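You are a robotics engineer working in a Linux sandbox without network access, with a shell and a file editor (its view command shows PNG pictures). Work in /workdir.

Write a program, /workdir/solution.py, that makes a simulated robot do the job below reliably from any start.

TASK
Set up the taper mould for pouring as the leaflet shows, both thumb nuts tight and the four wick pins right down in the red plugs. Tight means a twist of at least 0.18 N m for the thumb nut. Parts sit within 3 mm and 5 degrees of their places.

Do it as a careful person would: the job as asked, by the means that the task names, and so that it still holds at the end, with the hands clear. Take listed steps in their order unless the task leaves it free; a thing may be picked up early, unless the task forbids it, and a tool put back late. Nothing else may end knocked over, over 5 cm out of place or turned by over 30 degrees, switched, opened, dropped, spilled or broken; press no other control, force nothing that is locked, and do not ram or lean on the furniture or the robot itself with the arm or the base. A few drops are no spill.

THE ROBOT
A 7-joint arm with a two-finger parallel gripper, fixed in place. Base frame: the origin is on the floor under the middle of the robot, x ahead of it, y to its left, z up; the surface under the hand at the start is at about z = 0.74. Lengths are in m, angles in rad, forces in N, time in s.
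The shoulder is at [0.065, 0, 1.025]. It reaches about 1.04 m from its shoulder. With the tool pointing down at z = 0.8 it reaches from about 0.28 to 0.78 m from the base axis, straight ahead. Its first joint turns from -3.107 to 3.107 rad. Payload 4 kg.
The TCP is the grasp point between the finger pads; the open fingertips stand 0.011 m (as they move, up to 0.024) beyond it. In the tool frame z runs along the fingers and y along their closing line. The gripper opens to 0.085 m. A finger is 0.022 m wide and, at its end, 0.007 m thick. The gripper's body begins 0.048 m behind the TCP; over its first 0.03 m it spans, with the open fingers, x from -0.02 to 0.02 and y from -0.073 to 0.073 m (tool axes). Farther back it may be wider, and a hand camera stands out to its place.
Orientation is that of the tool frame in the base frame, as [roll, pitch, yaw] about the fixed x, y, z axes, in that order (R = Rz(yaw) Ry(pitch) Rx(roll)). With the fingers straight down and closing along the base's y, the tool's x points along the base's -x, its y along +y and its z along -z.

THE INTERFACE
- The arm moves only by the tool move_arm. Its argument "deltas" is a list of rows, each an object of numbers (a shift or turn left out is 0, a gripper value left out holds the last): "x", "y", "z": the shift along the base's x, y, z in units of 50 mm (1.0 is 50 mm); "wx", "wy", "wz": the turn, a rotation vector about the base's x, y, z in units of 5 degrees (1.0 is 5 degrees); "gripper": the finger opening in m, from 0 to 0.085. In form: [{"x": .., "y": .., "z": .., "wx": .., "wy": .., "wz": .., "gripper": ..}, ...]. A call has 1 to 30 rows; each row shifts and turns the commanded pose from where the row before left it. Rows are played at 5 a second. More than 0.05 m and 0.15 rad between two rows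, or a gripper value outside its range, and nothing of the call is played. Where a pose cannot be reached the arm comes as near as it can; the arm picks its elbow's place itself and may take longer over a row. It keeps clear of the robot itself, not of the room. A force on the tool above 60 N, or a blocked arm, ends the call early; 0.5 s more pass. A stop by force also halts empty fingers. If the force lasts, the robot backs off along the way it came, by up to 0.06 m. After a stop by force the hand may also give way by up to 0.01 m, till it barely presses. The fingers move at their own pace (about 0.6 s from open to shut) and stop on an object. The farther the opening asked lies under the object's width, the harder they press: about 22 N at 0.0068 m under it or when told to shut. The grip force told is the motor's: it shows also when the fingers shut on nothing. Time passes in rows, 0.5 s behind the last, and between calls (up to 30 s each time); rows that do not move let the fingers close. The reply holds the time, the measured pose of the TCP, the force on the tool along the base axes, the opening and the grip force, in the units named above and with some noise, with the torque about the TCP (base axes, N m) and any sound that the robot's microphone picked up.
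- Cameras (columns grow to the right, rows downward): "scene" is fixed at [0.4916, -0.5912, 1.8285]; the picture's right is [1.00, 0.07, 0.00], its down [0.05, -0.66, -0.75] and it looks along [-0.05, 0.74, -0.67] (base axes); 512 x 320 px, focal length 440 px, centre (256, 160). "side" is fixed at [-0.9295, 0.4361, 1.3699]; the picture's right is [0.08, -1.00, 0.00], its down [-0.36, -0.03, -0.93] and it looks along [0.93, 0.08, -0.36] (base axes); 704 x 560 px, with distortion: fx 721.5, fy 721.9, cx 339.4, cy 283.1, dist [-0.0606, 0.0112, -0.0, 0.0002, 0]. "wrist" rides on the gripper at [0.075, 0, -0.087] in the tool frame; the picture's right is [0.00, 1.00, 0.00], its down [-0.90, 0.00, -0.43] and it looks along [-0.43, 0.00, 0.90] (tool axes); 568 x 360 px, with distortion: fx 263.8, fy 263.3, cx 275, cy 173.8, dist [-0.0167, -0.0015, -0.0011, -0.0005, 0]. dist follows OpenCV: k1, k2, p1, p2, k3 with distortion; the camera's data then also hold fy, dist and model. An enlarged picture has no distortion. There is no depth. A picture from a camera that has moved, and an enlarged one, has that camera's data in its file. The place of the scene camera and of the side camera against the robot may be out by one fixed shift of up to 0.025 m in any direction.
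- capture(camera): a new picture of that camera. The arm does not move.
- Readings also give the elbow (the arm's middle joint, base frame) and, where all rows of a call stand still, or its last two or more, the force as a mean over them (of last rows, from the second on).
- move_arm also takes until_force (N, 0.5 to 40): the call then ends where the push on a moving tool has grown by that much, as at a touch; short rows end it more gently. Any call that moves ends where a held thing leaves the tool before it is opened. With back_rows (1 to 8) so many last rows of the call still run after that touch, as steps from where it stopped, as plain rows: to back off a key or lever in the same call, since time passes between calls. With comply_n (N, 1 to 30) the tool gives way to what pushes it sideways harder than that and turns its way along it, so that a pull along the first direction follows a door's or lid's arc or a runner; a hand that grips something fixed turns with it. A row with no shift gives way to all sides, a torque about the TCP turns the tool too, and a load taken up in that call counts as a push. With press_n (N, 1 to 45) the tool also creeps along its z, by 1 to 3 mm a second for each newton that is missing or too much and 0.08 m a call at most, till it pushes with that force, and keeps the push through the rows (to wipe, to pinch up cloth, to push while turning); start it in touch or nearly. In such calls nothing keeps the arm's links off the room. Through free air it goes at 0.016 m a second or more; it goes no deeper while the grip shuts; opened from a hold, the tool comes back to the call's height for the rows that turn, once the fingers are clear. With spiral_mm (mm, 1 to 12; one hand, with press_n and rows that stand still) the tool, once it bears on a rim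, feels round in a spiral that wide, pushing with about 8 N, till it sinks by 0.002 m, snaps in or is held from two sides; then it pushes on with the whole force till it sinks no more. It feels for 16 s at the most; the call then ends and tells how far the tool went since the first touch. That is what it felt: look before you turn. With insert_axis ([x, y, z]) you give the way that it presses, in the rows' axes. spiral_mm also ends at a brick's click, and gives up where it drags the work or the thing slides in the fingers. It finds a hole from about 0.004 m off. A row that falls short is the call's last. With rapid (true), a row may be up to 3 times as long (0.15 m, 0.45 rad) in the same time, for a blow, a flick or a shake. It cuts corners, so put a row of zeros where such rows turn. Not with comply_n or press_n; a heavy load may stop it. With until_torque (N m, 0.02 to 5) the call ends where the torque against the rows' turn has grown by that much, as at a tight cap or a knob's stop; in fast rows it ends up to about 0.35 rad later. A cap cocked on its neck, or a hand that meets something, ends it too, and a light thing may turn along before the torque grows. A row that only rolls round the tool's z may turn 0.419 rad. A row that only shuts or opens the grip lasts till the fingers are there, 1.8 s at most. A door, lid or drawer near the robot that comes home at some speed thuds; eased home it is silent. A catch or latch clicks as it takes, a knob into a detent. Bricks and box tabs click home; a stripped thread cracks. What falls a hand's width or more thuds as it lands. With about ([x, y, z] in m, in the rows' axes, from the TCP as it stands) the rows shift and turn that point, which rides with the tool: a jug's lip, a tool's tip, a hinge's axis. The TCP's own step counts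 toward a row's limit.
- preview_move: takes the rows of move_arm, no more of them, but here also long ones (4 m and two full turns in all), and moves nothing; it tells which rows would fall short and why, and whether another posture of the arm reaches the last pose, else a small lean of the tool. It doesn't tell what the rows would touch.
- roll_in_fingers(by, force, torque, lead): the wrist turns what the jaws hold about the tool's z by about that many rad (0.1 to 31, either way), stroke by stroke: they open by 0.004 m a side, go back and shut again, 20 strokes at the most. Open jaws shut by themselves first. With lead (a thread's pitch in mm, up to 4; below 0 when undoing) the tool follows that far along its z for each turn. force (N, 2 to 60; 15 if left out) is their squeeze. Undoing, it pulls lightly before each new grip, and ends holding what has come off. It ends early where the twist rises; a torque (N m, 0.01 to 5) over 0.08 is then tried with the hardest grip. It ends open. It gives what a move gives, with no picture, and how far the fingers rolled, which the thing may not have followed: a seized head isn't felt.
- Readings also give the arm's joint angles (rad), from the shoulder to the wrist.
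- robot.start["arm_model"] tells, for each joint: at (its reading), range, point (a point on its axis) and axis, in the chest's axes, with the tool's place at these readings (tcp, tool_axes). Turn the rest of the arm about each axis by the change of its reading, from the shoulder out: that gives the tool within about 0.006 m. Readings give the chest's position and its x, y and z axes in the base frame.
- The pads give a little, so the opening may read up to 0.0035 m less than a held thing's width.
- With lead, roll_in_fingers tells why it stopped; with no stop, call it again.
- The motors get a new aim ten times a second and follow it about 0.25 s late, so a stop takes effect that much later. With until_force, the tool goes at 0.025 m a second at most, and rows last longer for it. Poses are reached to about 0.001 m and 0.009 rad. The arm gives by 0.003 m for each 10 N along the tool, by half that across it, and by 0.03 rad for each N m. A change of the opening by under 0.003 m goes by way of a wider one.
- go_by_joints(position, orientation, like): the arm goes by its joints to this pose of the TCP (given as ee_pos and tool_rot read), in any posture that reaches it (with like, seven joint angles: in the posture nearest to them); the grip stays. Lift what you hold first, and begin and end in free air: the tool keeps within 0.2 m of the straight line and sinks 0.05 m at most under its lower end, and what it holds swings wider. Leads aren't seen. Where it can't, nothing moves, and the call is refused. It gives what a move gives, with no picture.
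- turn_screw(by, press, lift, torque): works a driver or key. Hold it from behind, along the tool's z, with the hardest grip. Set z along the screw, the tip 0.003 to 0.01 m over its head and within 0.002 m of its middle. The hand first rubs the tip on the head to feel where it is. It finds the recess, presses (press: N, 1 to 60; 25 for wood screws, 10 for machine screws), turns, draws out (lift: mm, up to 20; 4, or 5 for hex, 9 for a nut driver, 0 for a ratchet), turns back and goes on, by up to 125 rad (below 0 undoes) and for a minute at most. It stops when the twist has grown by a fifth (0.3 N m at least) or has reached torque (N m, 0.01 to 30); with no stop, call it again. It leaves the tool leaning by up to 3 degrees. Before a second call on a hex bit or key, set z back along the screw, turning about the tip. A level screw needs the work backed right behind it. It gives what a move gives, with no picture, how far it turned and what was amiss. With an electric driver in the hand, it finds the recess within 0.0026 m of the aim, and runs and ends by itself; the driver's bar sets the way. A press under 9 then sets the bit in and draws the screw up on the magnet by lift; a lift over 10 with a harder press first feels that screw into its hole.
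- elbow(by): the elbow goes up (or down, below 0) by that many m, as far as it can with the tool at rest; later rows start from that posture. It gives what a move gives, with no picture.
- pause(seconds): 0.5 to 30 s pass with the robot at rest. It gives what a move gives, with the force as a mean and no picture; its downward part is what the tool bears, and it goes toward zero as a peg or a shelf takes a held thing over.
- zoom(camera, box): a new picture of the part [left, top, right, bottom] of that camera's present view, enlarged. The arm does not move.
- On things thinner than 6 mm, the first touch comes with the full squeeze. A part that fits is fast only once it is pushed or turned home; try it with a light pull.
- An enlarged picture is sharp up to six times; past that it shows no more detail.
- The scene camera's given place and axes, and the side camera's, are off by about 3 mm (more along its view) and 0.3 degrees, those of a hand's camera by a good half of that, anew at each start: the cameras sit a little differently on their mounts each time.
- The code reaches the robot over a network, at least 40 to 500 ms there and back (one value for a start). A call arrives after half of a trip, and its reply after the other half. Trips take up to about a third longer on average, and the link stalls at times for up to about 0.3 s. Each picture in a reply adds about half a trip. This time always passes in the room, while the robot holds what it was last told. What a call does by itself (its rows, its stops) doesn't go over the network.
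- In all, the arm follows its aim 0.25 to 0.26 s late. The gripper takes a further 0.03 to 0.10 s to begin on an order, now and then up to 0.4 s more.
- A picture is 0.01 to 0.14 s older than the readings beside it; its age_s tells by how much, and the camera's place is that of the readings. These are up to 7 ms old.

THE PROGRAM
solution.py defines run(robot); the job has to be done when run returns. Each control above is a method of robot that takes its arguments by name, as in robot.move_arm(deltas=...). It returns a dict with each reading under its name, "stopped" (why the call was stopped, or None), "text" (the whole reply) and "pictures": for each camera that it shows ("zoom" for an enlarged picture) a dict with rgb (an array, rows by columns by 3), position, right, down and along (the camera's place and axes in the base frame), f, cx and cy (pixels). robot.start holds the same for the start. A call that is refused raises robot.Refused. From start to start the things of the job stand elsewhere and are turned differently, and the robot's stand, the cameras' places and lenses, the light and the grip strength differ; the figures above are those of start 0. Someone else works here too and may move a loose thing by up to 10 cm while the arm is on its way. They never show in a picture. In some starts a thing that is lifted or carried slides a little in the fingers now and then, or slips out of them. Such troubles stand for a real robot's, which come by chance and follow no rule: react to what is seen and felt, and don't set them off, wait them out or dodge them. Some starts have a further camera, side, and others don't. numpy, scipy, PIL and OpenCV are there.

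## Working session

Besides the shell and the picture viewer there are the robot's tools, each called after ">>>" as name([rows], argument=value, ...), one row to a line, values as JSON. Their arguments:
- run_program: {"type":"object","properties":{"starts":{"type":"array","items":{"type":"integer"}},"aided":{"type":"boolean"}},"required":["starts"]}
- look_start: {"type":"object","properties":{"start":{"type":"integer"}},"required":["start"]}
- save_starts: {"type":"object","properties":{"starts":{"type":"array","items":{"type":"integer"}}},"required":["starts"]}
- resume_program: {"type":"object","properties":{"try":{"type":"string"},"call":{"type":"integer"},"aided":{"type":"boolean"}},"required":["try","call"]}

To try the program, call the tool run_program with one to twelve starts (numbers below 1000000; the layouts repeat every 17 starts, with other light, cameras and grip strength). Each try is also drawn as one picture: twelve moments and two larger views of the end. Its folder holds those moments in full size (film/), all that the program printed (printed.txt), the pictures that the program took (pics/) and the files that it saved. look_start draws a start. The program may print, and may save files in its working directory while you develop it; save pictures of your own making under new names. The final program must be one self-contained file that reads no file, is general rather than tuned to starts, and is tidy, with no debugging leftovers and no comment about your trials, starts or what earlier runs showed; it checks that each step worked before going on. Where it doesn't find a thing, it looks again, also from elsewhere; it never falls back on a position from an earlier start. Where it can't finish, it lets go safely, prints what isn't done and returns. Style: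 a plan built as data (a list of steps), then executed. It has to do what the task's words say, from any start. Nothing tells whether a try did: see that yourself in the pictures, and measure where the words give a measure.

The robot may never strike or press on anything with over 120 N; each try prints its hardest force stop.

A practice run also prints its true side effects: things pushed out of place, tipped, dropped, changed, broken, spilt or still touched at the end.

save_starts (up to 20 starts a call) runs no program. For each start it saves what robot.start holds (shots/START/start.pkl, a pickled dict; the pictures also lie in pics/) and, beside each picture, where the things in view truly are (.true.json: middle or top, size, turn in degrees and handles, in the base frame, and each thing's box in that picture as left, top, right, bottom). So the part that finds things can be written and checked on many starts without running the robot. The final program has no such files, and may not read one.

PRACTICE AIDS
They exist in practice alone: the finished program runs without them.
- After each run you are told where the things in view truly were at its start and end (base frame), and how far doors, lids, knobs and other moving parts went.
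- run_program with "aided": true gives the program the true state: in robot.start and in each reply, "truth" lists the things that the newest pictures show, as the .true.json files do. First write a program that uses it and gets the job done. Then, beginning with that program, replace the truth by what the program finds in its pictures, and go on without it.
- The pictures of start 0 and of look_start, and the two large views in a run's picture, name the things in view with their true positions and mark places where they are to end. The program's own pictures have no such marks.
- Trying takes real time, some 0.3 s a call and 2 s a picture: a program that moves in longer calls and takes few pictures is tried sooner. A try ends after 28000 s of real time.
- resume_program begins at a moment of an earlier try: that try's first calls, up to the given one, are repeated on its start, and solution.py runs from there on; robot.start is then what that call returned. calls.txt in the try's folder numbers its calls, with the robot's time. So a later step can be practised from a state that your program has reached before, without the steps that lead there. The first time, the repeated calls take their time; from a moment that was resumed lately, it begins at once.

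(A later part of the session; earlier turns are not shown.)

```bash
cd /workdir; cat src/a_geometry.py src/b_parts.py src/e_arm.py
```

```text
"""Sets up the taper mould: plugs, tubes, pouring head, pin guide, thumb nuts and wick pins.

The hand camera finds every part by fitting a model of its edges to pictures. Each part is looked at
before it is gripped and again in the fingers, is set in by feel, and is checked in its seat.
"""
import contextlib
import copy
import functools
import itertools
import math
from collections import namedtuple
from dataclasses import dataclass

import cv2
import numpy as np
from scipy import ndimage
from scipy.spatial import cKDTree
from scipy.spatial.transform import Rotation

# ---------------------------------------------------------------------------------------------------
# Poses and solids (metres and radians; a pose is a 4 x 4 matrix)
# ---------------------------------------------------------------------------------------------------

X, Y, Z = np.eye(3)
MM = 0.001
DEG = math.pi / 180
norm = np.linalg.norm


def turn(vector):
    return cv2.Rodrigues(np.array(vector, float))[0]


def turn_between(start, end):
    """The rotation vector, in outer axes, that leads from one pose's orientation to another's."""
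    return Rotation.from_matrix(end[:3, :3] @ start[:3, :3].T).as_rotvec()


def unit(vectors):
    return vectors / np.maximum(norm(vectors, axis=-1, keepdims=True), 1e-12)


def swing(start, end):
    """The least rotation vector that takes one direction into another."""
    axis = np.cross(start, end)
    return (unit(axis) if norm(axis) > 1e-9 else X) * math.atan2(norm(axis), start @ end)


def pose(position=(0, 0, 0), rotation=np.eye(3)):
    result = np.eye(4)
    result[:3, :3], result[:3, 3] = rotation, position
    return result


def inverse(frame):
    return pose(-frame[:3, :3].T @ frame[:3, 3], frame[:3, :3].T)


def carry(frame, points):
    return np.asarray(points, float) @ frame[:3, :3].T + frame[:3, 3]


def shifted(frame, shift):
    return pose(frame[:3, 3] + shift, frame[:3, :3])


def turned(frame, vector, pivot):
    rotation = turn(vector)
    return pose(pivot + rotation @ (frame[:3, 3] - pivot), rotation @ frame[:3, :3])


def lean(frame):
    """The angle between a pose's z axis and the vertical."""
    return math.acos(np.clip(frame[2, 2], -1, 1))


def both(*values):
    return [0] + [side * value for value in values for side in (-1, 1)]


def circle(count):
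    angles = np.arange(count) * 2 * math.pi / count
    return np.stack([np.cos(angles), np.sin(angles), 0 * angles], 1)


def spaced(start, end, step):
    return np.linspace(start, end, max(2, math.ceil(norm(np.subtract(end, start)) / step) + 1))


def off_line(points, start, end, begin=0.0):
    """How near some points come to the straight line between two others, from a share of its length on."""
    shares = np.clip((points - start) @ (end - start) / norm(end - start) ** 2, begin, 1)
    return norm(points - start - shares[:, None] * (end - start), axis=1).min(initial=1)


Solid = namedtuple("Solid", "round centre half")


def block(xs, ys, zs):
    """A box from its spans in mm; a single number stands for a span to both sides."""
    spans = np.array([(-s, s) if np.isscalar(s) else sorted(s) for s in (xs, ys, zs)]) * MM
    return Solid(False, spans.mean(1), (spans[:, 1] - spans[:, 0]) / 2)


def drum(radius, zs, x=0):
    """A cylinder along z, in mm."""
    return block((x - radius, x + radius), radius, zs)._replace(round=True)


def bounds(solids):
    """The box round some solids."""
    low = np.min([solid.centre - solid.half for solid in solids], axis=0)
    high = np.max([solid.centre + solid.half for solid in solids], axis=0)
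    return Solid(False, (low + high) / 2, (high - low) / 2)


def distance(solids, points):
    """Signed distance from each point to the nearest solid."""
    nearest = np.full(points.shape[:-1], np.inf)
    for solid in solids:
        x, y, z = (np.abs(points[..., k] - solid.centre[k]) for k in range(3))
        over = np.array([np.hypot(x, y) - solid.half[0], z - solid.half[2]] if solid.round else
                        [x - solid.half[0], y - solid.half[1], z - solid.half[2]])
        nearest = np.minimum(nearest, norm(np.maximum(over, 0), axis=0) + np.minimum(over.max(0), 0))
    return nearest


def first_hit(solids, eye, points):
    """Where the sight line to each point first meets a solid: 1 at the point, infinite if never."""
    rays = points - eye
    rays = np.where(np.abs(rays) < 1e-12, 1e-12, rays)
    first = np.full(points.shape[:-1], np.inf)
    for solid in solids:
        start = eye - solid.centre
        low, high = (-solid.half - start) / rays, (solid.half - start) / rays
        enter, leave = np.minimum(low, high).max(-1), np.maximum(low, high).min(-1)
        if solid.round:
            a, b = (rays[..., :2] ** 2).sum(-1), rays[..., :2] @ start[:2]
            square = b * b - a * (start[:2] @ start[:2] - solid.half[0] ** 2)
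            root = np.sqrt(np.maximum(square, 0))
            enter = np.maximum(enter, (-b - root) / a)
            leave = np.where(square > 0, np.minimum(leave, (root - b) / a), -np.inf)
        first = np.where((enter < leave) & (enter > 0), np.minimum(first, enter), first)
    return first


def skin(solids, step):
    """Points spread over the surfaces of solids."""
    points = []
    for solid in solids:
        if solid.round:
            radius, height = solid.half[0], solid.half[2]
            rim = circle(max(4, math.ceil(2 * math.pi * radius / step))) * radius
            local = [rim + z * Z for z in spaced(-height, height, step)]
            local = np.vstack(local + [rim / 2 + height * Z, rim / 2 - height * Z])
        else:
            local = np.stack(np.meshgrid(*[spaced(-h, h, step) for h in solid.half]), -1).reshape(-1, 3)
            local = local[(np.abs(local) > solid.half - 1e-9).any(1)]
        points.append(local + solid.centre)
    return np.vstack(points)


# ---------------------------------------------------------------------------------------------------
# The parts (sizes in mm; each has its origin under its middle and z up as it sits in the mould)
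# ---------------------------------------------------------------------------------------------------

BENCH = 0.739
SOCKETS = (-23, 23, -69, 69)
STUDS = (-115, 115)
PITCH = 1 * MM

# A tone weighs the logarithms of red, green and blue so that one material stands out from its
# surroundings. "any" takes whatever change of colour there is.
TONES = {
    "red": (1.4, -1.4, 0), "unred": (-1.4, 1.4, 0), "green": (-1, 1, 0), "brown": (1, -1, 0),
    "blue": (-0.7, 0, 0.7), "gold": (-0.3, 1.7, -1.4), "pale": (-0.3, 0, 1.3), "dull": (0.3, 0, -1.3),
    "dark": (-0.8, 0, 0), "shaded": (-0.4, -0.5, -0.4), "any": (0, 0, 0),
}

Outline = namedtuple("Outline", "solids tone weight", defaults=(1.0,))
Loop = namedtuple("Loop", "points along tone facing weight mirror", defaults=(1, 1.0, False))


def ring(radius, z, tone, x=0, **more):
    """A round edge on a face that looks up (or down); the tone is higher inside.

    A face that is a `mirror` has its tone only while it shows the ceiling.
    """
    rim = circle(min(48, max(14, round(4 * radius))))
    return Loop((rim * radius + x * X + z * Z) * MM, np.cross(Z, rim), tone, **more)


def border(half_x, half_y, z, tone):
    """A rectangular edge on a face that looks up; the tone is higher inside."""
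    corners = np.array([(sx * half_x, sy * half_y, z) for sx, sy in ((1, 1), (-1, 1), (-1, -1), (1, -1))]) * MM
    sides = [spaced(a, b, 4 * MM)[1:-1] for a, b in zip(corners, np.roll(corners, -1, 0))]
    return Loop(np.vstack(sides), np.vstack([np.tile(unit(s[1] - s[0]), (len(s), 1)) for s in sides]), tone)


@dataclass(eq=False)
class Kind:
    """A sort of thing: its shape, and the edges that it shows."""
    name: str
    count: int
    solids: list
    outlines: list
    loops: list = ()
    reversible: bool = False

    def __post_init__(self):
        self.round = self.solids[0].round
        self.corners = skin(self.solids, 25 * MM)
        self.step = np.clip(np.ptp(self.corners, axis=0).max() / 40, 2 * MM, 12 * MM)
        self.skin = skin(self.solids, max(5 * MM, self.step))
        self.middle = self.solids[0].centre
        self.half_length, self.width = self.solids[0].half[:2] * (1, 2)


def base_kind():
    slab = block(134.9, 40, (2.2, 17.9))
    return Kind("base", 1, [slab] + [drum(3, (17, 154), x) for x in STUDS], [Outline([slab], "blue")],
                [ring(15.1, 16.2, "shaded", x, weight=0.3) for x in SOCKETS])


def plug_kind():
    solids = [drum(14.4, (0.5, 14)), drum(9.5, (14, 20.5)), drum(8.4, (20.5, 23.8))]
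    return Kind("plug", 4, solids, [Outline(solids, "red")], [ring(7.27, 23.8, "shaded", weight=0.4)])


def tube_kind():
    wall = [drum(12.8, (0, 90))]
    rims = [ring(radius, z, tone, facing=facing, mirror=True) for radius, tone in ((12.74, "pale"), (9.74, "dull"))
            for z, facing in ((0, -1), (90, 1))]
    return Kind("tube", 4, wall, [Outline(wall, "any", 0.25)], rims, reversible=True)


def head_kind():
    solids = [block(132, 24, (0, 8))] + [block(*spans, (0, 24)) for side in (-1, 1) for spans in
                                         ((132, (21 * side, 24 * side)), ((96 * side, 132 * side), 24))]
    loops = [border(95.7, 20.9, 24, "shaded")] + [ring(3.4, 24, "shaded", x) for x in STUDS]
    loops += [ring(9.08, 7.5, "brown", x, weight=0.5) for x in SOCKETS]
    loops += [ring(14, 0, "shaded", x, facing=-1, weight=0.5) for x in SOCKETS]
    return Kind("head", 1, solids, [Outline([block(132, 23.93, (0, 24))], "green")], loops)


def guide_kind():
    bar = [block(132, 10, (0, 8))]
    return Kind("guide", 1, bar, [Outline(bar, "pale")],
                [ring(1.7, 5.6, "dull", x) for x in SOCKETS] + [ring(3.4, 6.4, "dull", x) for x in STUDS])


def nut_kind():
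    solids = [drum(13, (3.7, 14.2)), drum(7, (0, 3.7))]
    return Kind("nut", 2, solids, [Outline(solids, "gold")],
                [ring(3.35, 14.2, "shaded"), ring(3.35, 0, "shaded", facing=-1)])


def pin_kind():
    knob, shank = [drum(6.25, (115.3, 129.7)), drum(5.3, (129, 130.7))], [drum(1.45, (3, 115.3)), drum(0.7, (0, 3))]
    return Kind("pin", 4, knob + shank, [Outline(knob, "dark"), Outline(shank, "any", 0.08)])


def leaflet_kind():
    board = [block(210, (0, 310), (-2, 0))]
    return Kind("leaflet", 1, board, [Outline(board, "pale")])


BASE, PLUG, TUBE, HEAD = base_kind(), plug_kind(), tube_kind(), head_kind()
GUIDE, NUT, PIN, LEAFLET = guide_kind(), nut_kind(), pin_kind(), leaflet_kind()


# ---------------------------------------------------------------------------------------------------
# The arm and its hand
# ---------------------------------------------------------------------------------------------------

SHOULDER = np.array([0.06, 0, 1.025])
MAST = np.array([-0.12, 0])
UPPER_ARM, FOREARM, WRIST = 0.4208, 0.3143, 0.3095
LONGEST_SPAN, SHARPEST_BEND = UPPER_ARM + FOREARM - 0.012, 1.95
LENS = pose((0.075, 0, -0.087), turn(-25.4 * DEG * Y) @ turn(90 * DEG * Z))
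FULL_OPENING, SHUT = 0.085, 1.2 * MM


def fingertip(opening):
    """How far the fingertips stand beyond the TCP."""
    return math.sqrt(0.05715 ** 2 - (opening / 2 - 0.0051) ** 2) - 0.0325


@functools.lru_cache(maxsize=64)
def hand(opening):
    """The solids of the gripper and its camera, in the tool frame."""
    gap, tip = opening / 2 / MM, fingertip(opening) / MM
    solids = [block(20, 43, (-100, -48)), drum(38, (-170, -98)), drum(47, (-350, -170)),
              block((-54, -30), 18, (-121, -81)), block((30, 98), 22, (-128, -81)),
              block((30, 78), 43, (-162, -137)), block(18, max(68, gap + 31), (-100, -60))]
    for side in (-1, 1):
        solids += [block(11, (side * gap, side * (gap + 7)), (tip - 6, tip)),
                   block(11, (side * gap, side * (gap + 14)), (tip - 43, tip - 6)),
                   block(18, (side * gap, side * (gap + 31)), (tip - 62, tip - 41))]
    return solids


@functools.lru_cache(maxsize=64)
def hand_corners(opening):
    return skin(hand(opening), 0.05)


def pointing(heading, pitch=0.0):
    """The orientation with the fingers down, tipped by `pitch` toward the camera's heading."""
    return turn(heading * Z) @ turn(-pitch * Y) @ np.diag([-1.0, 1, -1])


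def bearing(point):
    return math.atan2(point[1] - SHOULDER[1], point[0] - SHOULDER[0])


def posture(tool):
    """The span from shoulder to wrist that a pose needs, and its joint angles with the elbow up."""
    wrist = tool[:3, 3] - WRIST * tool[:3, 2]
    reach = wrist - SHOULDER
    span = norm(reach)
    elbow = math.acos(np.clip((span ** 2 - UPPER_ARM ** 2 - FOREARM ** 2) / (2 * UPPER_ARM * FOREARM), -1, 1))
    shoulder = math.acos(reach[2] / span) - math.atan2(FOREARM * math.sin(elbow), UPPER_ARM + FOREARM * math.cos(elbow))
    last = (turn(bearing(wrist) * Z) @ turn((shoulder + elbow) * Y)).T @ tool[:3, :3] @ turn(math.pi * Z)
    return span, [bearing(wrist), shoulder, 0.0, elbow, -math.atan2(last[1, 2], last[0, 2]),
                  math.acos(np.clip(last[2, 2], -1, 1)), -math.atan2(last[2, 1], -last[2, 0])]


def in_reach(tool):
    """Whether the arm is long enough for a pose, and its wrist bends far enough."""
    span, angles = posture(tool)
    return span < LONGEST_SPAN and angles[5] < SHARPEST_BEND


def joints(tool):
    """The joint angles for a pose; None if it is out of easy reach."""
    span, angles = posture(tool)
    free = norm((tool[:3, 3] - WRIST * tool[:3, 2])[:2] - MAST) > 0.3 and abs(angles[4]) < 1.5 and abs(angles[6]) < 2.8
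    return angles if free and 0.3 < span < LONGEST_SPAN and 0.15 < angles[5] < SHARPEST_BEND else None


def polar(tool):
    """A pose as bearing, radius, height, spin and tilt. Even steps in these never unwind the wrist."""
    angle = bearing(tool[:3, 3])
    rotation = turn(-angle * Z) @ tool[:3, :3]
    tilt = swing(-Z, rotation[:, 2])
    level = turn(-tilt) @ rotation
    return np.array([angle, norm((tool[:3, 3] - SHOULDER)[:2]), tool[2, 3],
                     math.atan2(level[1, 0], level[0, 0]), tilt[0], tilt[1]])


def from_polar(angle, radius, height, spin, tilt_x, tilt_y):
    around = turn(angle * Z)
    return pose(SHOULDER * (X + Y) + radius * around[:, 0] + height * Z,
                around @ turn([tilt_x, tilt_y, 0]) @ pointing(spin + math.pi))


def sweep(start, end, step=0.04):
    """Poses on an arc round the shoulder."""
    a, b = polar(start), polar(end)
    change = b - a
    length = norm([change[0] * max(a[1], b[1]), change[1], change[2]])
    count = math.ceil(max(length / step, (abs(change[0]) + norm(change[3:])) / 0.13, 1))
    return [from_polar(*(a + change * (k + 1) / count)) for k in range(count)]


def between(start, end, share):
    moved = turned(start, turn_between(start, end) * share, start[:3, 3])
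    return shifted(moved, (end[:3, 3] - start[:3, 3]) * share)


def line(start, end, step=0.04):
    """Poses on a straight line."""
    count = math.ceil(max(norm(end[:3, 3] - start[:3, 3]) / step, norm(turn_between(start, end)) / 0.13, 1))
    return [between(start, end, (k + 1) / count) for k in range(count)]


class Arm:
    """Moves the robot and takes pictures with the hand camera."""

    def __init__(self, robot):
        self.robot = robot
        self.mount = np.eye(4)
        self.note(robot.start)
        start = robot.start["pictures"]["wrist"]
        self.focal, self.centre = start["f"], np.array([start["cx"], start["cy"]])
        self.size = np.array(start["rgb"].shape[1::-1])

    def note(self, reply, aim=None):
        """Keeps a reply's readings; returns whether the call ran to its end.

        Rows count from the commanded pose, which is reckoned halfway between the aim and the reading.
        """
        self.reply, self.width = reply, reply["gripper_width"]
        self.tool = self.aim = pose(reply["ee_pos"], Rotation.from_euler("xyz", reply["tool_rot"]).as_matrix())
        if aim is not None and not reply["stopped"] and self.near(aim, 2.5 * MM):
            self.aim = between(aim, self.tool, 0.5)
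        return not reply["stopped"]

    def follow(self, poses, opening=None, **options):
        """Moves through some poses; tells if it came to their end."""
        while poses:
            poses = line(self.aim, poses[0], 0.048) + poses[1:]
            part, poses, rows = poses[:29], poses[29:], []
            for start, end in zip([self.aim] + part, part):
                values = [*(end[:3, 3] - start[:3, 3]) / 0.05, *turn_between(start, end) / (5 * DEG)]
                rows.append(dict(zip(("x", "y", "z", "wx", "wy", "wz"), map(float, values))))
            if opening is not None:
                rows[0]["gripper"] = float(opening)
            ran = self.note(self.robot.move_arm(deltas=rows + [{}], **options), part[-1])
            if not ran or not self.near(part[-1], 0.015):
                return False
        return True

    def go(self, tool, step=0.04, **options):
        return self.follow(line(self.tool, tool, step), **options)

    def shift(self, vector, step=0.04, **options):
        return self.go(shifted(self.tool, vector), step, **options)

    def miss(self, tool, points=((0, 0, 0),)):
        """How far some points that ride with the tool are from where a pose would have them."""
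        return carry(tool, points) - carry(self.tool, points)

    def near(self, tool, tolerance):
        return norm(self.miss(tool, np.eye(3) * 0.05), axis=1).max() < tolerance

    def settle(self, tool, tolerance, points=((0, 0, 0),)):
        """Corrects the pose, all but its height, till the points are within a tolerance."""
        for _ in range(4):
            if norm(self.miss(tool, points)[:, :2], axis=1).max() < tolerance:
                break
            self.go(shifted(tool, (self.tool[2, 3] - tool[2, 3]) * Z), 0.01, until_force=6)

    def grip(self, opening):
        self.note(self.robot.move_arm(deltas=[{"gripper": float(opening)}, {}]), self.aim)

    def feel_in(self):
        """Presses down and feels round for the way in."""
        self.note(self.robot.move_arm(deltas=[{}] * 5, press_n=12, spiral_mm=2.5, insert_axis=[0, 0, -1]))

    def roll(self, turns, twist):
        """Screws a nut on by so many turns or till it takes a twist; tells if it took that."""
        made, tight = 0, False
        for _ in range(6):
            if made < turns - 0.1 and not tight:
                angle = min(31, 2 * math.pi * (turns - made))
                self.note(self.robot.roll_in_fingers(by=angle, force=15, torque=twist, lead=PITCH / MM))
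                made += abs(self.reply["fingers rolled"]) / (2 * math.pi)
                tight = "torque asked for" in (self.reply["stopped"] or "")
        return tight

    def lift_elbow(self):
        """Brings an elbow that has sagged aside back up, unless that would turn the shoulder round."""
        angles, usual = self.reply["joint angles"], joints(self.tool)
        if usual and abs(angles[2]) > 0.4 and angles[1] * usual[1] > 0:
            self.note(self.robot.elbow(by=0.3), self.aim)

    def tangled(self):
        angles = self.reply["joint angles"]
        return abs(angles[2]) > 1.5 or abs(angles[6]) > 2.8

    def untangle(self):
        """In free air, stands the upper arm upright, and there turns the shoulder back under it bit by bit."""
        angles, angle = self.reply["joint angles"], bearing(self.tool[:3, 3])
        height, spin = SHOULDER[2] + UPPER_ARM - WRIST, np.clip(angles[6], -2.2, 2.2)
        most = np.clip(angles[2], -3 - angle, 3 - angle)
        for twist in np.linspace(most, 0, math.ceil(abs(most) / 0.6) + 1):
            tool = from_polar(angle, FOREARM if twist else FOREARM + 0.06, height, spin, 0, 0)
            orientation = Rotation.from_matrix(tool[:3, :3]).as_euler("xyz")
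            like = np.add(joints(tool), (twist, 0, twist, 0, 0, 0, 0))
            with contextlib.suppress(self.robot.Refused):
                self.note(self.robot.go_by_joints(position=tool[:3, 3].tolist(), orientation=orientation.tolist(),
                                                  like=like.tolist()))

    def picture(self, box):
        """A picture of a part of the camera's view, given in shares of its width and height."""
        pixels = [float(edge) for edge in np.multiply(box, np.tile(self.size, 2))]
        view = View(self.robot.zoom(camera="wrist", box=pixels)["pictures"]["zoom"])
        view.camera = view.camera @ self.mount
        view.screens = [(self.tool, hand(self.width + 2 * MM))]
        return view

    def picture_of(self, points, margin=0.15):
        """A picture enlarged on some points, as far as the camera sees them."""
        local = carry(inverse(self.tool @ LENS), points)
        shares = np.clip((self.centre + self.focal * local[:, :2] / np.maximum(local[:, 2:], 0.01)) / self.size, 0, 1)
        low, high = shares.min(0), shares.max(0)
        half = np.clip((0.5 + margin) * (high - low).max(), 1 / 12, 0.499)
        middle = np.clip((low + high) / 2, half + 1e-4, 1 - half - 1e-4)
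        return self.picture([*(middle - half), *(middle + half)])
```

```bash
cd /workdir; cat src/f_planner.py src/g_scene.py
```

```text
# ---------------------------------------------------------------------------------------------------
# Choosing grips and ways
# ---------------------------------------------------------------------------------------------------

Hold = namedtuple("Hold", "tool width cost square")
Stance = namedtuple("Stance", "cost tool opening")
NO_STANCE = Stance(math.inf, None, None)
FLOOR, OVERHEAD = BENCH + 1.8 * MM, BENCH + 0.175


def holds(kind, face, xs, zs, angles, width=None, site=np.eye(4), lever=1.0):
    """Ways to hold a part, as tool poses in its frame.

    The fingers close along the site's y on a `face` (half its length and its span of heights) and come
    down at one of the angles, with their tips at one of xs and zs. An off-centre grip costs 1 per `lever`,
    and a shallow one much more, as a part squeezes out from between the very tips.
    """
    width = width or kind.width
    half, low, high = face
    core = np.array([(x, 0, z) for x in np.arange(-half, half + 1, 2) for z in np.arange(low + 0.5, high)]) * MM
    result = []
    for angle, x, z in itertools.product(angles, xs, zs):
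        rotation = pointing(0, angle * DEG)
        tip = pose((x * MM, 0, z * MM), rotation)
        local = carry(inverse(tip), core)
        inside = np.minimum(-local[:, 2], 11 * MM - np.abs(local[:, 0])) * (local[:, 2] > -30 * MM)
        touched, bite = core[inside > 0.5 * MM, 2], min(1, inside.max() / min(5.5 * MM, width / 2))
        tool = site @ shifted(tip, -fingertip(width) * rotation[:, 2])
        if bite > 0.5 and min(distance(hand(width + 8 * MM), carry(inverse(tool), kind.skin)).min(),
                              distance(kind.solids, carry(tool, hand_corners(width + 8 * MM))).min()) > 0.8 * MM:
            contact = min(1, np.ptp(touched) / (min(high - low - 1, 20) * MM))
            offset = norm((site @ tip)[:2, 3])
            cost = 2 * (1 - contact) + 6 * (1 - bite) + offset / lever
            result.append(Hold(tool, width, cost, angle == 0 and offset < 1 * MM))
    return result


STEEP, SQUARE_ON, OVER = both(15, 30, 45, 60), both(75, 90)[1:], both(120, 135, 150)[1:] + [180]
HOLDS = {
    PLUG: holds(PLUG, (0, 0, 14), both(5), (4.5, 6, 7.7, 9.2, 10.5), STEEP + SQUARE_ON + OVER, lever=0.02),
    TUBE: holds(TUBE, (0, 0, 90), both(3, 6), (66, 74), STEEP, lever=0.02)
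    + holds(TUBE, (0, 0, 90), both(3, 6), (45, 62, 78), SQUARE_ON, lever=0.02),
    HEAD: holds(HEAD, (130, 0, 24), both(15, 30), (5, 9, 13), both(15, 30, 45) + OVER, lever=0.015)
    + holds(HEAD, (20, 9, 24), both(5), (11, 13.5, 15.5, 17.5), both(15, 30, 40), 36 * MM,
            pose((0.114, 0, 0), turn(90 * DEG * Z)), lever=0.03),
    GUIDE: holds(GUIDE, (130, 0, 8), both(20, 40, 60, 80), (1.6, 2.6, 3.6), both(10, 20), lever=0.05),
    NUT: holds(NUT, (0, 4, 14), both(5), (3.5, 5.5, 7.5, 10.5), STEEP + SQUARE_ON + OVER, lever=0.02),
    PIN: holds(PIN, (0, 115, 130), both(1.5, 3, 4.2), (113, 116, 119, 122), STEEP + SQUARE_ON + OVER, lever=0.02)
    + [hold._replace(cost=hold.cost + 3)
       for hold in holds(PIN, (0, 5, 115), both(1, 3), (30, 50, 70, 90), both(60, 75, 90, 105, 120)[1:], 3 * MM)],
}
SPINS = np.array([pose(rotation=turn(degrees * DEG * Z)) for degrees in range(0, 360, 15)])
KNURL, = holds(NUT, (0, 4, 14), [0], [5.5], [0])


def twins(kind, place):
    """The poses that leave a thing as it is. An upright pin is held along or across what it stands in."""
    places, count = [place], 4 if kind is PIN and lean(place) < DEG else 24 if kind.round else 2
    if kind.reversible:
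        places.append(place @ pose(2 * kind.middle, turn(math.pi * X)))
    if kind.round:
        places = [each @ pose(rotation=turn(math.atan2(each[2, 1], each[2, 0]) * Z)) for each in places]
    return np.vstack([each @ SPINS[::len(SPINS) // count] for each in places])


def strain(downward):
    """The cost of a tilted tool, from the downward part of its direction."""
    tilt = np.arccos(np.clip(downward, -1, 1))
    return np.where(tilt < 63 * DEG, (tilt / (25 * DEG)) ** 2 + tilt, np.inf)


def lowest(tool, opening):
    return carry(tool, hand_corners(opening))[:, 2].min()


def clearance(frame, solids, points, most=0.025):
    """How near some points come to solids in a frame, if they come nearer than `most`."""
    local = carry(inverse(frame), points)
    return distance(solids, local[distance([bounds(solids)], local) < most]).min(initial=most)


def open_above(tool, opening, obstacles):
    return all(clearance(shifted(tool, rise * Z), hand(opening), obstacles, 2 * MM) > 0 for rise in (0.03, 0.06, 0.09))


def stance(kind, place, hold, obstacles, rise=0.04, picking=False):
    """The best tool pose and opening for a hold on a part at a place, from where it must lift by `rise`.

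    The fingers open wider to pick a part up; to put it down they may touch the bench just before it does.
    """
    margins, floor = ((9 * MM, 4.5 * MM), FLOOR) if picking else ((4 * MM,), FLOOR - 4 * MM)
    best, tools = NO_STANCE, twins(kind, place) @ hold.tool
    costs = strain(-tools[:, 2, 2]) + np.where(np.abs(tools[:, 2, 1]) < 0.52, 3 * np.abs(tools[:, 2, 1]), np.inf)
    for tool, cost in zip(tools, costs):
        if cost >= best.cost or lowest(tool, hold.width) < floor:
            continue
        angles = joints(tool)
        cost += 0.04 * angles[6] ** 2 if angles else math.inf
        if cost >= best.cost or not joints(shifted(tool, rise * Z)):
            continue
        lens, middle = carry(shifted(tool, 0.03 * Z), LENS[:3, 3]), tool[:3, 3] + 0.02 * tool[:3, 2]
        for margin in margins:
            opening = hold.width + 2 * margin
            room = clearance(tool, hand(opening), obstacles, 0.012)
            total = cost + 3 * (1 - room / 0.012) ** 2 + 100 * (margins[0] - margin)
            clear = room > 1.5 * MM and lowest(tool, opening) > floor - 1 * MM
            if clear and total < best.cost and open_above(tool, opening, obstacles):
                total += 0.5 * (off_line(obstacles, middle, lens, 0.2) < 0.012)
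                best = min(best, Stance(total, tool, opening), key=lambda each: each.cost)
    return best


Transfer = namedtuple("Transfer", "cost hold pick drop")
NO_TRANSFER = Transfer(math.inf, None, None, None)


def transfers(kind, start, ends, options, obstacles, rise=0.04):
    """For each of some ends, the best of some holds for taking a part there, to be lowered by `rise`."""
    directions = np.array([hold.tool[:3, 2] for hold in options])

    def least_strain(place):
        return strain(np.max([-directions @ twin[2, :3] for twin in twins(kind, place)], axis=0))

    def around(place):
        return obstacles[norm(obstacles - carry(place, kind.middle), axis=1) < 0.4]

    here, picks = around(start), {}
    floors = least_strain(start) + [hold.cost for hold in options]
    for end in ends:
        there, least, best = around(end), floors + least_strain(end), NO_TRANSFER
        for k in np.argsort(least, kind="stable"):
            if least[k] >= best.cost:
                break
            if k not in picks:
                picks[k] = stance(kind, start, options[k], here, picking=True)
            if options[k].cost + picks[k].cost < best.cost:
                drop = stance(kind, end, options[k], there, rise)
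                move = Transfer(options[k].cost + picks[k].cost + drop.cost, options[k], picks[k], drop)
                best = min(best, move, key=lambda each: each.cost)
        yield best


def seating_holds(kind):
    """The holds that a part may be set in with: square ones, or for a pin those on its knob that show its tip."""
    if kind is PIN:
        return [hold for hold in HOLDS[kind]
                if hold.width == kind.width and -0.01 < inverse(hold.tool)[0, 3] < 0.09 and hold.tool[2, 2] < -0.6]
    return [hold for hold in HOLDS[kind] if hold.square or kind is GUIDE]


def fingertips_on(point, thing, obstacles, slide=0 * Z):
    """The handiest pose with the shut fingertips on a point at a thing, from which they can slide some way; or None."""
    near = obstacles[norm(obstacles[:, :2] - point[:2], axis=1) < 0.4]
    for pitch in np.array([0, 15, -15, 30, -30, 45, 60]) * DEG:
        tools = []
        for heading in np.arange(0, 360, 15) * DEG:
            rotation = pointing(heading, pitch)
            corners = hand_corners(0) @ rotation.T
            tools.append(pose(point - corners[corners[:, 2] < corners[:, 2].min() + 1 * MM].mean(0), rotation))
        for tool in sorted(filter(joints, tools), key=lambda tool: abs(joints(tool)[6])):
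            stops = [shifted(tool, share * slide) for share in (0, 1, 0.5)]
            if (all(joints(shifted(stop, 0.04 * Z)) and clearance(stop, hand(0), near, 3 * MM) > 2 * MM
                    and open_above(stop, 0, near) for stop in stops)
                    and clearance(tool, hand(0), thing.skin) > -3 * MM):
                return tool
    return None


def contacts(thing, slide):
    """Where the fingertips can take a part along a slide: one point low behind it, then some on its top."""
    ahead, kind, body = unit(slide), thing.kind, thing.skin - thing.middle
    lane = body[np.abs(body @ np.cross(Z, ahead)) < 0.011]
    points = [((lane @ ahead).min() - 0.013) * ahead + (lane[:, 2].min() + 3 * MM) * Z]
    along = -thing.place[:3, 2] if kind.round else thing.place[:3, 0]
    for aside in np.vstack([0 * Z, kind.width / 3 * circle(4), np.outer(both(0.035, 0.07)[1:], along)]) * (X + Y):
        top = body[norm((body - aside)[:, :2], axis=1) < 8 * MM, 2]
        if len(top):
            points.append(aside + top.max() * Z)
    return thing.middle + points


def facing(target, heading, pitch, away):
    """The tool pose from which the camera has a target in the clear part of its picture."""
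    rotation = pointing(heading, pitch)
    return pose(target - away * rotation @ turn(-12 * DEG * Y) @ Z - rotation @ LENS[:3, 3], rotation)


def station(angle, radius, height):
    """A tool pose for looking down on a slice of the bench."""
    return facing(from_polar(angle, radius, height, 0, 0, 0)[:3, 3], angle + 90 * DEG, -12 * DEG, 0)


def viewpoints(target, obstacles, count):
    """Tool poses in free air that show a target from above and from as different sides as can be reached."""
    tools = [facing(target, heading * DEG, pitch * DEG, away)
             for heading in range(0, 360, 30) for pitch in (-26, -10, 12, 32, 48) for away in (0.34, 0.44)]
    tools = [tool for tool in filter(joints, tools)
             if lowest(tool, 0) > OVERHEAD and clearance(tool, hand(FULL_OPENING), obstacles) > 0.024]
    if not tools:
        return []
    sights = np.array([carry(tool, LENS[:3, 3]) - target for tool in tools])
    costs = norm(sights, axis=1) + 0.02 * np.abs([joints(tool)[6] for tool in tools])
    costs += [off_line(obstacles, target, target + sight, 0.1) < 0.012 for sight in sights]
    chosen = [np.argmax(unit(sights)[:, 2] - costs)]
    while len(chosen) < min(count, len(tools)):
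        spacing = np.min([norm(unit(sights) - unit(sights[k]), axis=1) for k in chosen], axis=0)
        chosen.append(np.argmax(spacing - costs))
    return sorted((tools[k] for k in set(chosen)), key=lambda tool: polar(tool)[3])


def lifted(tool, corners, height):
    """The pose lifted till some corners on the tool are above a height."""
    return shifted(tool, max(0, height - carry(tool, corners)[:, 2].min()) * Z)


def raised(tool, corners, height):
    """The pose lifted above a height, and drawn in till it is in reach."""
    tool = lifted(tool, corners, height)
    for _ in range(60):
        if in_reach(tool):
            break
        tool = shifted(tool, -0.005 * unit((tool[:3, 3] - SHOULDER) * (X + Y)))
    return tool


def way(start, end, solids, obstacles, step):
    """Poses that lead up from one pose, across over everything, and down to another."""
    corners, tall = skin(solids, 0.05), obstacles[obstacles[:, 2] > OVERHEAD - 0.01]
    best = (-math.inf, None)
    for height, radius, tilt in itertools.product(np.arange(OVERHEAD, 1.05, 0.03), (math.inf, 0.45), (1, 0)):
        stops = [raised(tool, corners, height) for tool in (start, end)]
        stops[1:1] = [from_polar(angle, min(out, radius), up, spin, tilt * x, tilt * y)
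                      for angle, out, up, spin, x, y in map(polar, stops)]
        across = [raised(tool, corners, height) for a, b in zip(stops, stops[1:]) for tool in sweep(a, b, step)]
        room = min(clearance(tool, solids, tall) for tool in across)
        ease = room - min(0.015, 2 * MM * sum(joints(tool) is None for tool in across))
        if ease > best[0] + 1 * MM:
            best = (ease, line(start, stops[0], step) + across + line(stops[-1], end, step))
        if ease > 0.02:
            break
    return best[1]


# ---------------------------------------------------------------------------------------------------
# What is known of the bench
# ---------------------------------------------------------------------------------------------------


class Seat(namedtuple("Seat", "kind x entry foot home")):
    """Where a part goes along the base, in mm, and how high its foot stands: when it first meets what
    holds it, when it is let go, and when it is home."""

    @property
    def depth(self):
        return (self.entry - self.foot) * MM


PLUGS = [Seat(PLUG, x, 18, 12, 12) for x in SOCKETS]
TUBES = [Seat(TUBE, x, 36, 26, 26) for x in SOCKETS]
HEAD_SEAT, GUIDE_SEAT = Seat(HEAD, 0, 154, 110, 110), Seat(GUIDE, 0, 154, 134, 134)
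NUTS = [Seat(NUT, x, 154, 147.5, 142) for x in STUDS]
PINS = [Seat(PIN, x, 142, 33, 26.5) for x in SOCKETS]
SEATS = [*PLUGS, *TUBES, HEAD_SEAT, GUIDE_SEAT, *NUTS, *PINS]

MOVABLE = (HEAD, GUIDE, PLUG, NUT, TUBE, PIN)
UPRIGHT, LEANING, LYING, INVERTED = (turn(degrees * DEG * Y) for degrees in (0, 62, 90, 180))
WORKSPACE = ((0.35, 0.2), 0.75)
LEAFLET_SCREEN = [block(218, (-6, 315), (-2, 14))]
WALL = skin([block(900, (200, 200), (0, 600))], 0.025)
COLUMN = skin([drum(90, (740, 1100), 40)], 0.02)


@dataclass(eq=False)
class Thing:
    kind: Kind
    place: np.ndarray

    @property
    def middle(self):
        return carry(self.place, self.kind.middle)

    @property
    def corners(self):
        return carry(self.place, self.kind.corners)

    @property
    def skin(self):
        return carry(self.place, self.kind.skin)

    def gap(self, other):
        return distance(self.kind.solids, carry(inverse(self.place), other.skin)).min()


def level(place):
    return pose((*place[:2, 3], BENCH), turn(math.atan2(place[1, 0], place[0, 0]) * Z))


def locate(thing, views, reach):
    """Fits a thing anew, taking it as level, and as on the bench or in its rack, where it nearly is."""
    kind = thing.kind
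    place, _ = fit(kind, thing.place, views, leeway(4, 2, 1.5, 3), reach)
    standing = max(abs(place[2, 2]), abs(thing.place[2, 2])) > math.cos(4 * DEG)
    if standing:
        place = turned(place, swing(place[:3, 2], np.sign(place[2, 2]) * Z), carry(place, kind.middle))
    gap = carry(place, kind.skin)[:, 2].min() - BENCH - (standing and kind is PIN) * RACK_FLOOR * MM
    grounded = gap < 3.5 * MM
    spread = leeway(2, 0.01 if grounded else 1, 0.02 if standing else 0.3, 1)
    return fit(kind, shifted(place, -gap * grounded * Z), views, spread, 1.5 * MM)[0]


class Scene:
    """The base, the parts that sit in it, the parts that lie loose, and what else is in the way."""

    def __init__(self, base, views):
        self.base = Thing(BASE, base)
        self.seated, self.loose = {}, []
        self.outline = Chart(views, *WORKSPACE).bench_under(self.base.middle)
        leaflets = Chart(views, *WORKSPACE, self.outline).find(LEAFLET, 1)
        self.leaflet = next((place for place, quality in leaflets if quality > 0.55), None)
        self.fixtures, self.spots, self.shunned = np.zeros((0, 3)), [], []

    def chart(self, views, centre, radius):
        tall = [part for part in self.seated.values() if part.kind in (TUBE, HEAD)]
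        mould = [(part.place, part.kind.outlines[0].solids) for part in tall]
        return Chart([view.behind(mould) for view in self.screened(views)], centre, radius, self.outline)

    def place_of(self, seat, foot):
        return self.base.place @ pose(np.array([seat.x, 0, foot]) * MM)

    def move_base(self, place):
        if place[:3, 0] @ self.base.place[:3, 0] < 0:
            place = place @ pose(rotation=turn(math.pi * Z))
        change = level(place) @ inverse(self.base.place)
        for thing in [self.base, *self.seated.values()]:
            thing.place = change @ thing.place

    def things(self, *but):
        return [thing for thing in (self.base, *self.seated.values(), *self.loose) if thing not in but]

    def middles(self, kind):
        return [thing.middle for thing in self.things() if thing.kind is kind]

    def missing(self, kind):
        return kind.count - len(self.middles(kind))

    def obstacles(self, *but):
        """Points on everything that the hand must keep off. On its way to a thing, these bar grips that failed."""
        points = [COLUMN, self.fixtures, *(self.shunned if but else []), *(thing.skin for thing in self.things(*but))]
        if self.leaflet is not None:
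            points += [carry(self.leaflet, LEAFLET.skin), carry(level(self.leaflet), WALL)]
        return np.vstack(points)

    def screened(self, views, thing=None):
        """The views with the leaflet, and whatever may hide a thing, marked as in the way."""
        if self.leaflet is not None:
            views = [view.behind([(self.leaflet, LEAFLET_SCREEN)]) for view in views]
        if thing is None:
            return views
        reach = norm(thing.corners - thing.middle, axis=1).max() + 0.04
        return [view.behind([(other.place, other.kind.solids) for other in self.things(thing)
                             if off_line(other.skin, thing.middle, view.eye) < reach]) for view in views]

    def likely(self, thing):
        """Whether a further part could lie so: borne by something, and not inside anything."""
        others = [*self.things(), *([Thing(LEAFLET, self.leaflet)] if self.leaflet is not None else [])]
        gaps = [min(thing.gap(other), other.gap(thing)) for other in others]
        borne = -8 * MM < thing.corners[:, 2].min() - BENCH < 0.045 or min(gaps[:len(self.things())]) < 8 * MM
        hollow = thing.kind is PIN or abs(thing.place[2, 2]) > 0.98
        return borne and (hollow or min(gaps) > -7 * MM) and apart(thing.kind, thing.place, self.middles(thing.kind))

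    def confirm(self, views):
        """Drops the loose things that are not where the views should show them; tells if all were."""
        count = len(self.loose)
        for thing in list(self.loose):
            mine = self.screened(views, thing)
            if max(visible(thing.kind, thing.place, view) for view in mine) > 0.6:
                if fit(thing.kind, thing.place, mine, leeway(3, 2, 2, 2), 4 * MM)[1] < 0.35:
                    self.loose.remove(thing)
        return len(self.loose) == count

    def covered(self, seat):
        """Whether a part that comes later sits over a seat."""
        return any(abs(later.x - seat.x) * MM < max(later.kind.half_length, seat.kind.half_length)
                   for later in SEATS[SEATS.index(seat) + 1:] if later in self.seated)

    def seat_part(self, seat, place):
        """Notes a part at a place as sitting in a seat, if it does; tells if it does."""
        local = inverse(self.base.place) @ place
        foot = carry(local, seat.kind.middle)[2] - seat.kind.middle[2]
        part = Thing(seat.kind, self.place_of(seat, np.clip(foot / MM, seat.home, seat.foot)))
        upright = lean(place) < 4 * DEG or seat.kind.reversible and lean(place) > 176 * DEG
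        offset = carry(place, seat.kind.middle) - part.middle
        if upright and norm(offset[:2]) < 3 * MM and -5 * MM < offset[2] < 3 * MM:
            self.seated[seat] = part
        return seat in self.seated

    def check_seat(self, seat, views):
        """Notes, and tells, whether the views show a part sitting in a seat."""
        self.seated.pop(seat, None)
        places = [self.place_of(seat, foot) for foot in np.arange(seat.home, seat.foot + 2, 4)]
        views = self.screened(views, Thing(seat.kind, places[0]))
        place, quality = best_fit(seat.kind, places, views, leeway(1.5, 3, 2, 0.5), 3 * MM, 0.85)
        return quality > 0.5 and self.seat_part(seat, place)

    def add(self, thing):
        """Notes a part that was found, in a seat or loose."""
        if not any(self.seat_part(seat, thing.place) for seat in SEATS
                   if seat.kind is thing.kind and seat not in self.seated):
            self.loose.append(thing)

    def strays(self, goal):
        """The loose parts that lie on the base, or where a part is to go."""
        def over_base(thing):
            points = carry(inverse(self.base.place), thing.skin) * (X + Y) + BASE.middle
            return distance(BASE.solids[:1], points).min() < -4 * MM

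        return [thing for thing in self.loose if over_base(thing) or goal.gap(thing) < 0.012]

    def room(self, obstacles, points):
        """How far points are, seen from above, from obstacles and from the edge of the bench; 80 mm at most."""
        rim = self.outline[:, 0]
        marks = np.vstack([obstacles[:, :2], *(spaced(a, b, 4 * MM) for a, b in zip(rim, np.roll(rim, 1, 0)))])
        nearest = cKDTree(np.unique(np.round(marks / (2 * MM)), axis=0) * 2 * MM)
        return np.minimum(nearest.query(points[..., :2], distance_upper_bound=0.08)[0], 0.08)

    def clearings(self, thing, rotation):
        """Poses on free parts of the bench for a part that rests in an orientation, the roomiest first."""
        corners = thing.kind.skin @ rotation.T
        rest = pose(-(corners.min(0) + corners.max(0)) / 2 * (X + Y) - corners[:, 2].min() * Z, rotation)
        headings = [0] if thing.kind.round and abs(rest[2, 2]) > 0.98 else np.arange(0, 360, 15) * DEG
        places = [pose(spot, turn((heading + bearing(spot)) * Z)) @ rest
                  for spot in self.spots if 0.3 < norm((spot - SHOULDER)[:2]) < 0.66 for heading in headings]
        corners = np.array([carry(place, thing.kind.corners) for place in places])
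        room = self.room(self.obstacles(thing), corners).min(1)
        ranked = [k for k in np.argsort(0.05 * norm(corners.mean(1) - thing.middle, axis=1) - room) if room[k] > 0.013]
        spread = np.unique(np.geomspace(1, len(ranked) + 1, 40)[:-1].astype(int) - 1)
        return [places[ranked[k]] for k in spread if ranked]

    def transfer(self, place, seat, obstacles):
        """The best way to take a part from a place straight into a seat."""
        ends = [self.place_of(seat, seat.foot)]
        return next(transfers(seat.kind, place, ends, seating_holds(seat.kind), obstacles, seat.depth + 0.01))

    def handy(self, kind, place, obstacles):
        """Whether a part at a place could be gripped for seating, or else be turned a quarter toward upright."""
        if kind is PIN:
            return bool(self.transfer(place, next(seat for seat in PINS if seat not in self.seated), obstacles).hold)
        rest = LYING if lean(place) > 135 * DEG else UPRIGHT
        foot = (*carry(place, kind.middle)[:2], BENCH - (kind.skin @ rest.T)[:, 2].min())
        headings = math.atan2(-place[0, 1], place[1, 1]) + np.arange(0, 360, 45 if rest is LYING else 360) * DEG
        ends = [pose(foot, turn(heading * Z) @ rest) for heading in headings]
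        options = seating_holds(kind) if lean(place) < 10 * DEG else HOLDS[kind]
        return any(move.hold for move in transfers(kind, place, ends, options, obstacles))

    def staging(self, thing, *but):
        """A way to take a part to a clearing where it is handier, upright if that can be done; or None."""
        kind, obstacles = thing.kind, self.obstacles(thing, *but)
        tipped = sum(lean(thing.place) > angle * DEG for angle in (25, 135))
        for rest in [LYING] if kind is PIN else [UPRIGHT, LYING, INVERTED][:1 + tipped]:
            places = self.clearings(thing, rest)
            for place, move in zip(places, transfers(kind, thing.place, places, HOLDS[kind], obstacles)):
                if move.hold and self.handy(kind, place, obstacles):
                    return move
        return None

    def hemming(self, things):
        """The loose neighbours that keep one of some parts from being moved; first those that do so alone."""
        for thing in things:
            near = [other for other in self.loose if other not in things and other.gap(thing) < 0.06]
            if near and self.staging(thing, *near):
                yield from sorted(near, key=lambda other: (not self.staging(thing, other), other.gap(thing)))

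    def ways_out(self, thing):
        """Free slides for a part, those first that give it most room within reach. A bar on its side is laid flat."""
        if not thing.kind.round and abs(thing.place[2, 1]) > 0.8:
            return [-0.04 * unit(thing.place[:3, 2] * (X + Y))]
        obstacles = self.obstacles(thing)
        obstacles = obstacles[obstacles[:, 2] > thing.skin[:, 2].min() + 2 * MM]

        def least_gap(slide):
            return min(clearance(shifted(thing.place, step), thing.kind.solids, obstacles, 1 * MM)
                       for step in spaced(0 * Z, slide, 8 * MM))

        slides = np.vstack([0.035 * circle(16), 0.07 * circle(16)])
        ends = thing.middle + slides
        gains = self.room(obstacles, ends) - np.maximum(0, norm((ends - SHOULDER)[:, :2], axis=1) - 0.62)
        return [slides[k] for k in np.argsort(-gains)
                if within(self.outline, ends[k]) > 0.02 and least_gap(slides[k]) > least_gap(0 * Z) - 3 * MM]

    def from_under(self, thing, tool):
        """The shift that brings a part out from under the head, to the side that the tool is on."""
        local = carry(inverse(self.base.place), thing.skin)
        side = np.sign(carry(inverse(self.base.place), tool[:3, 3] - 0.1 * tool[:3, 2])[1])
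        under = (np.abs(local[:, :2]) < HEAD.solids[0].half[:2] + 4 * MM).all(1) & (local[:, 2] < 0.1)
        if HEAD_SEAT not in self.seated or not under.any():
            return 0 * Z
        return side * (HEAD.width / 2 + 0.012 - (side * local[:, 1]).min()) * self.base.place[:3, 1]
```

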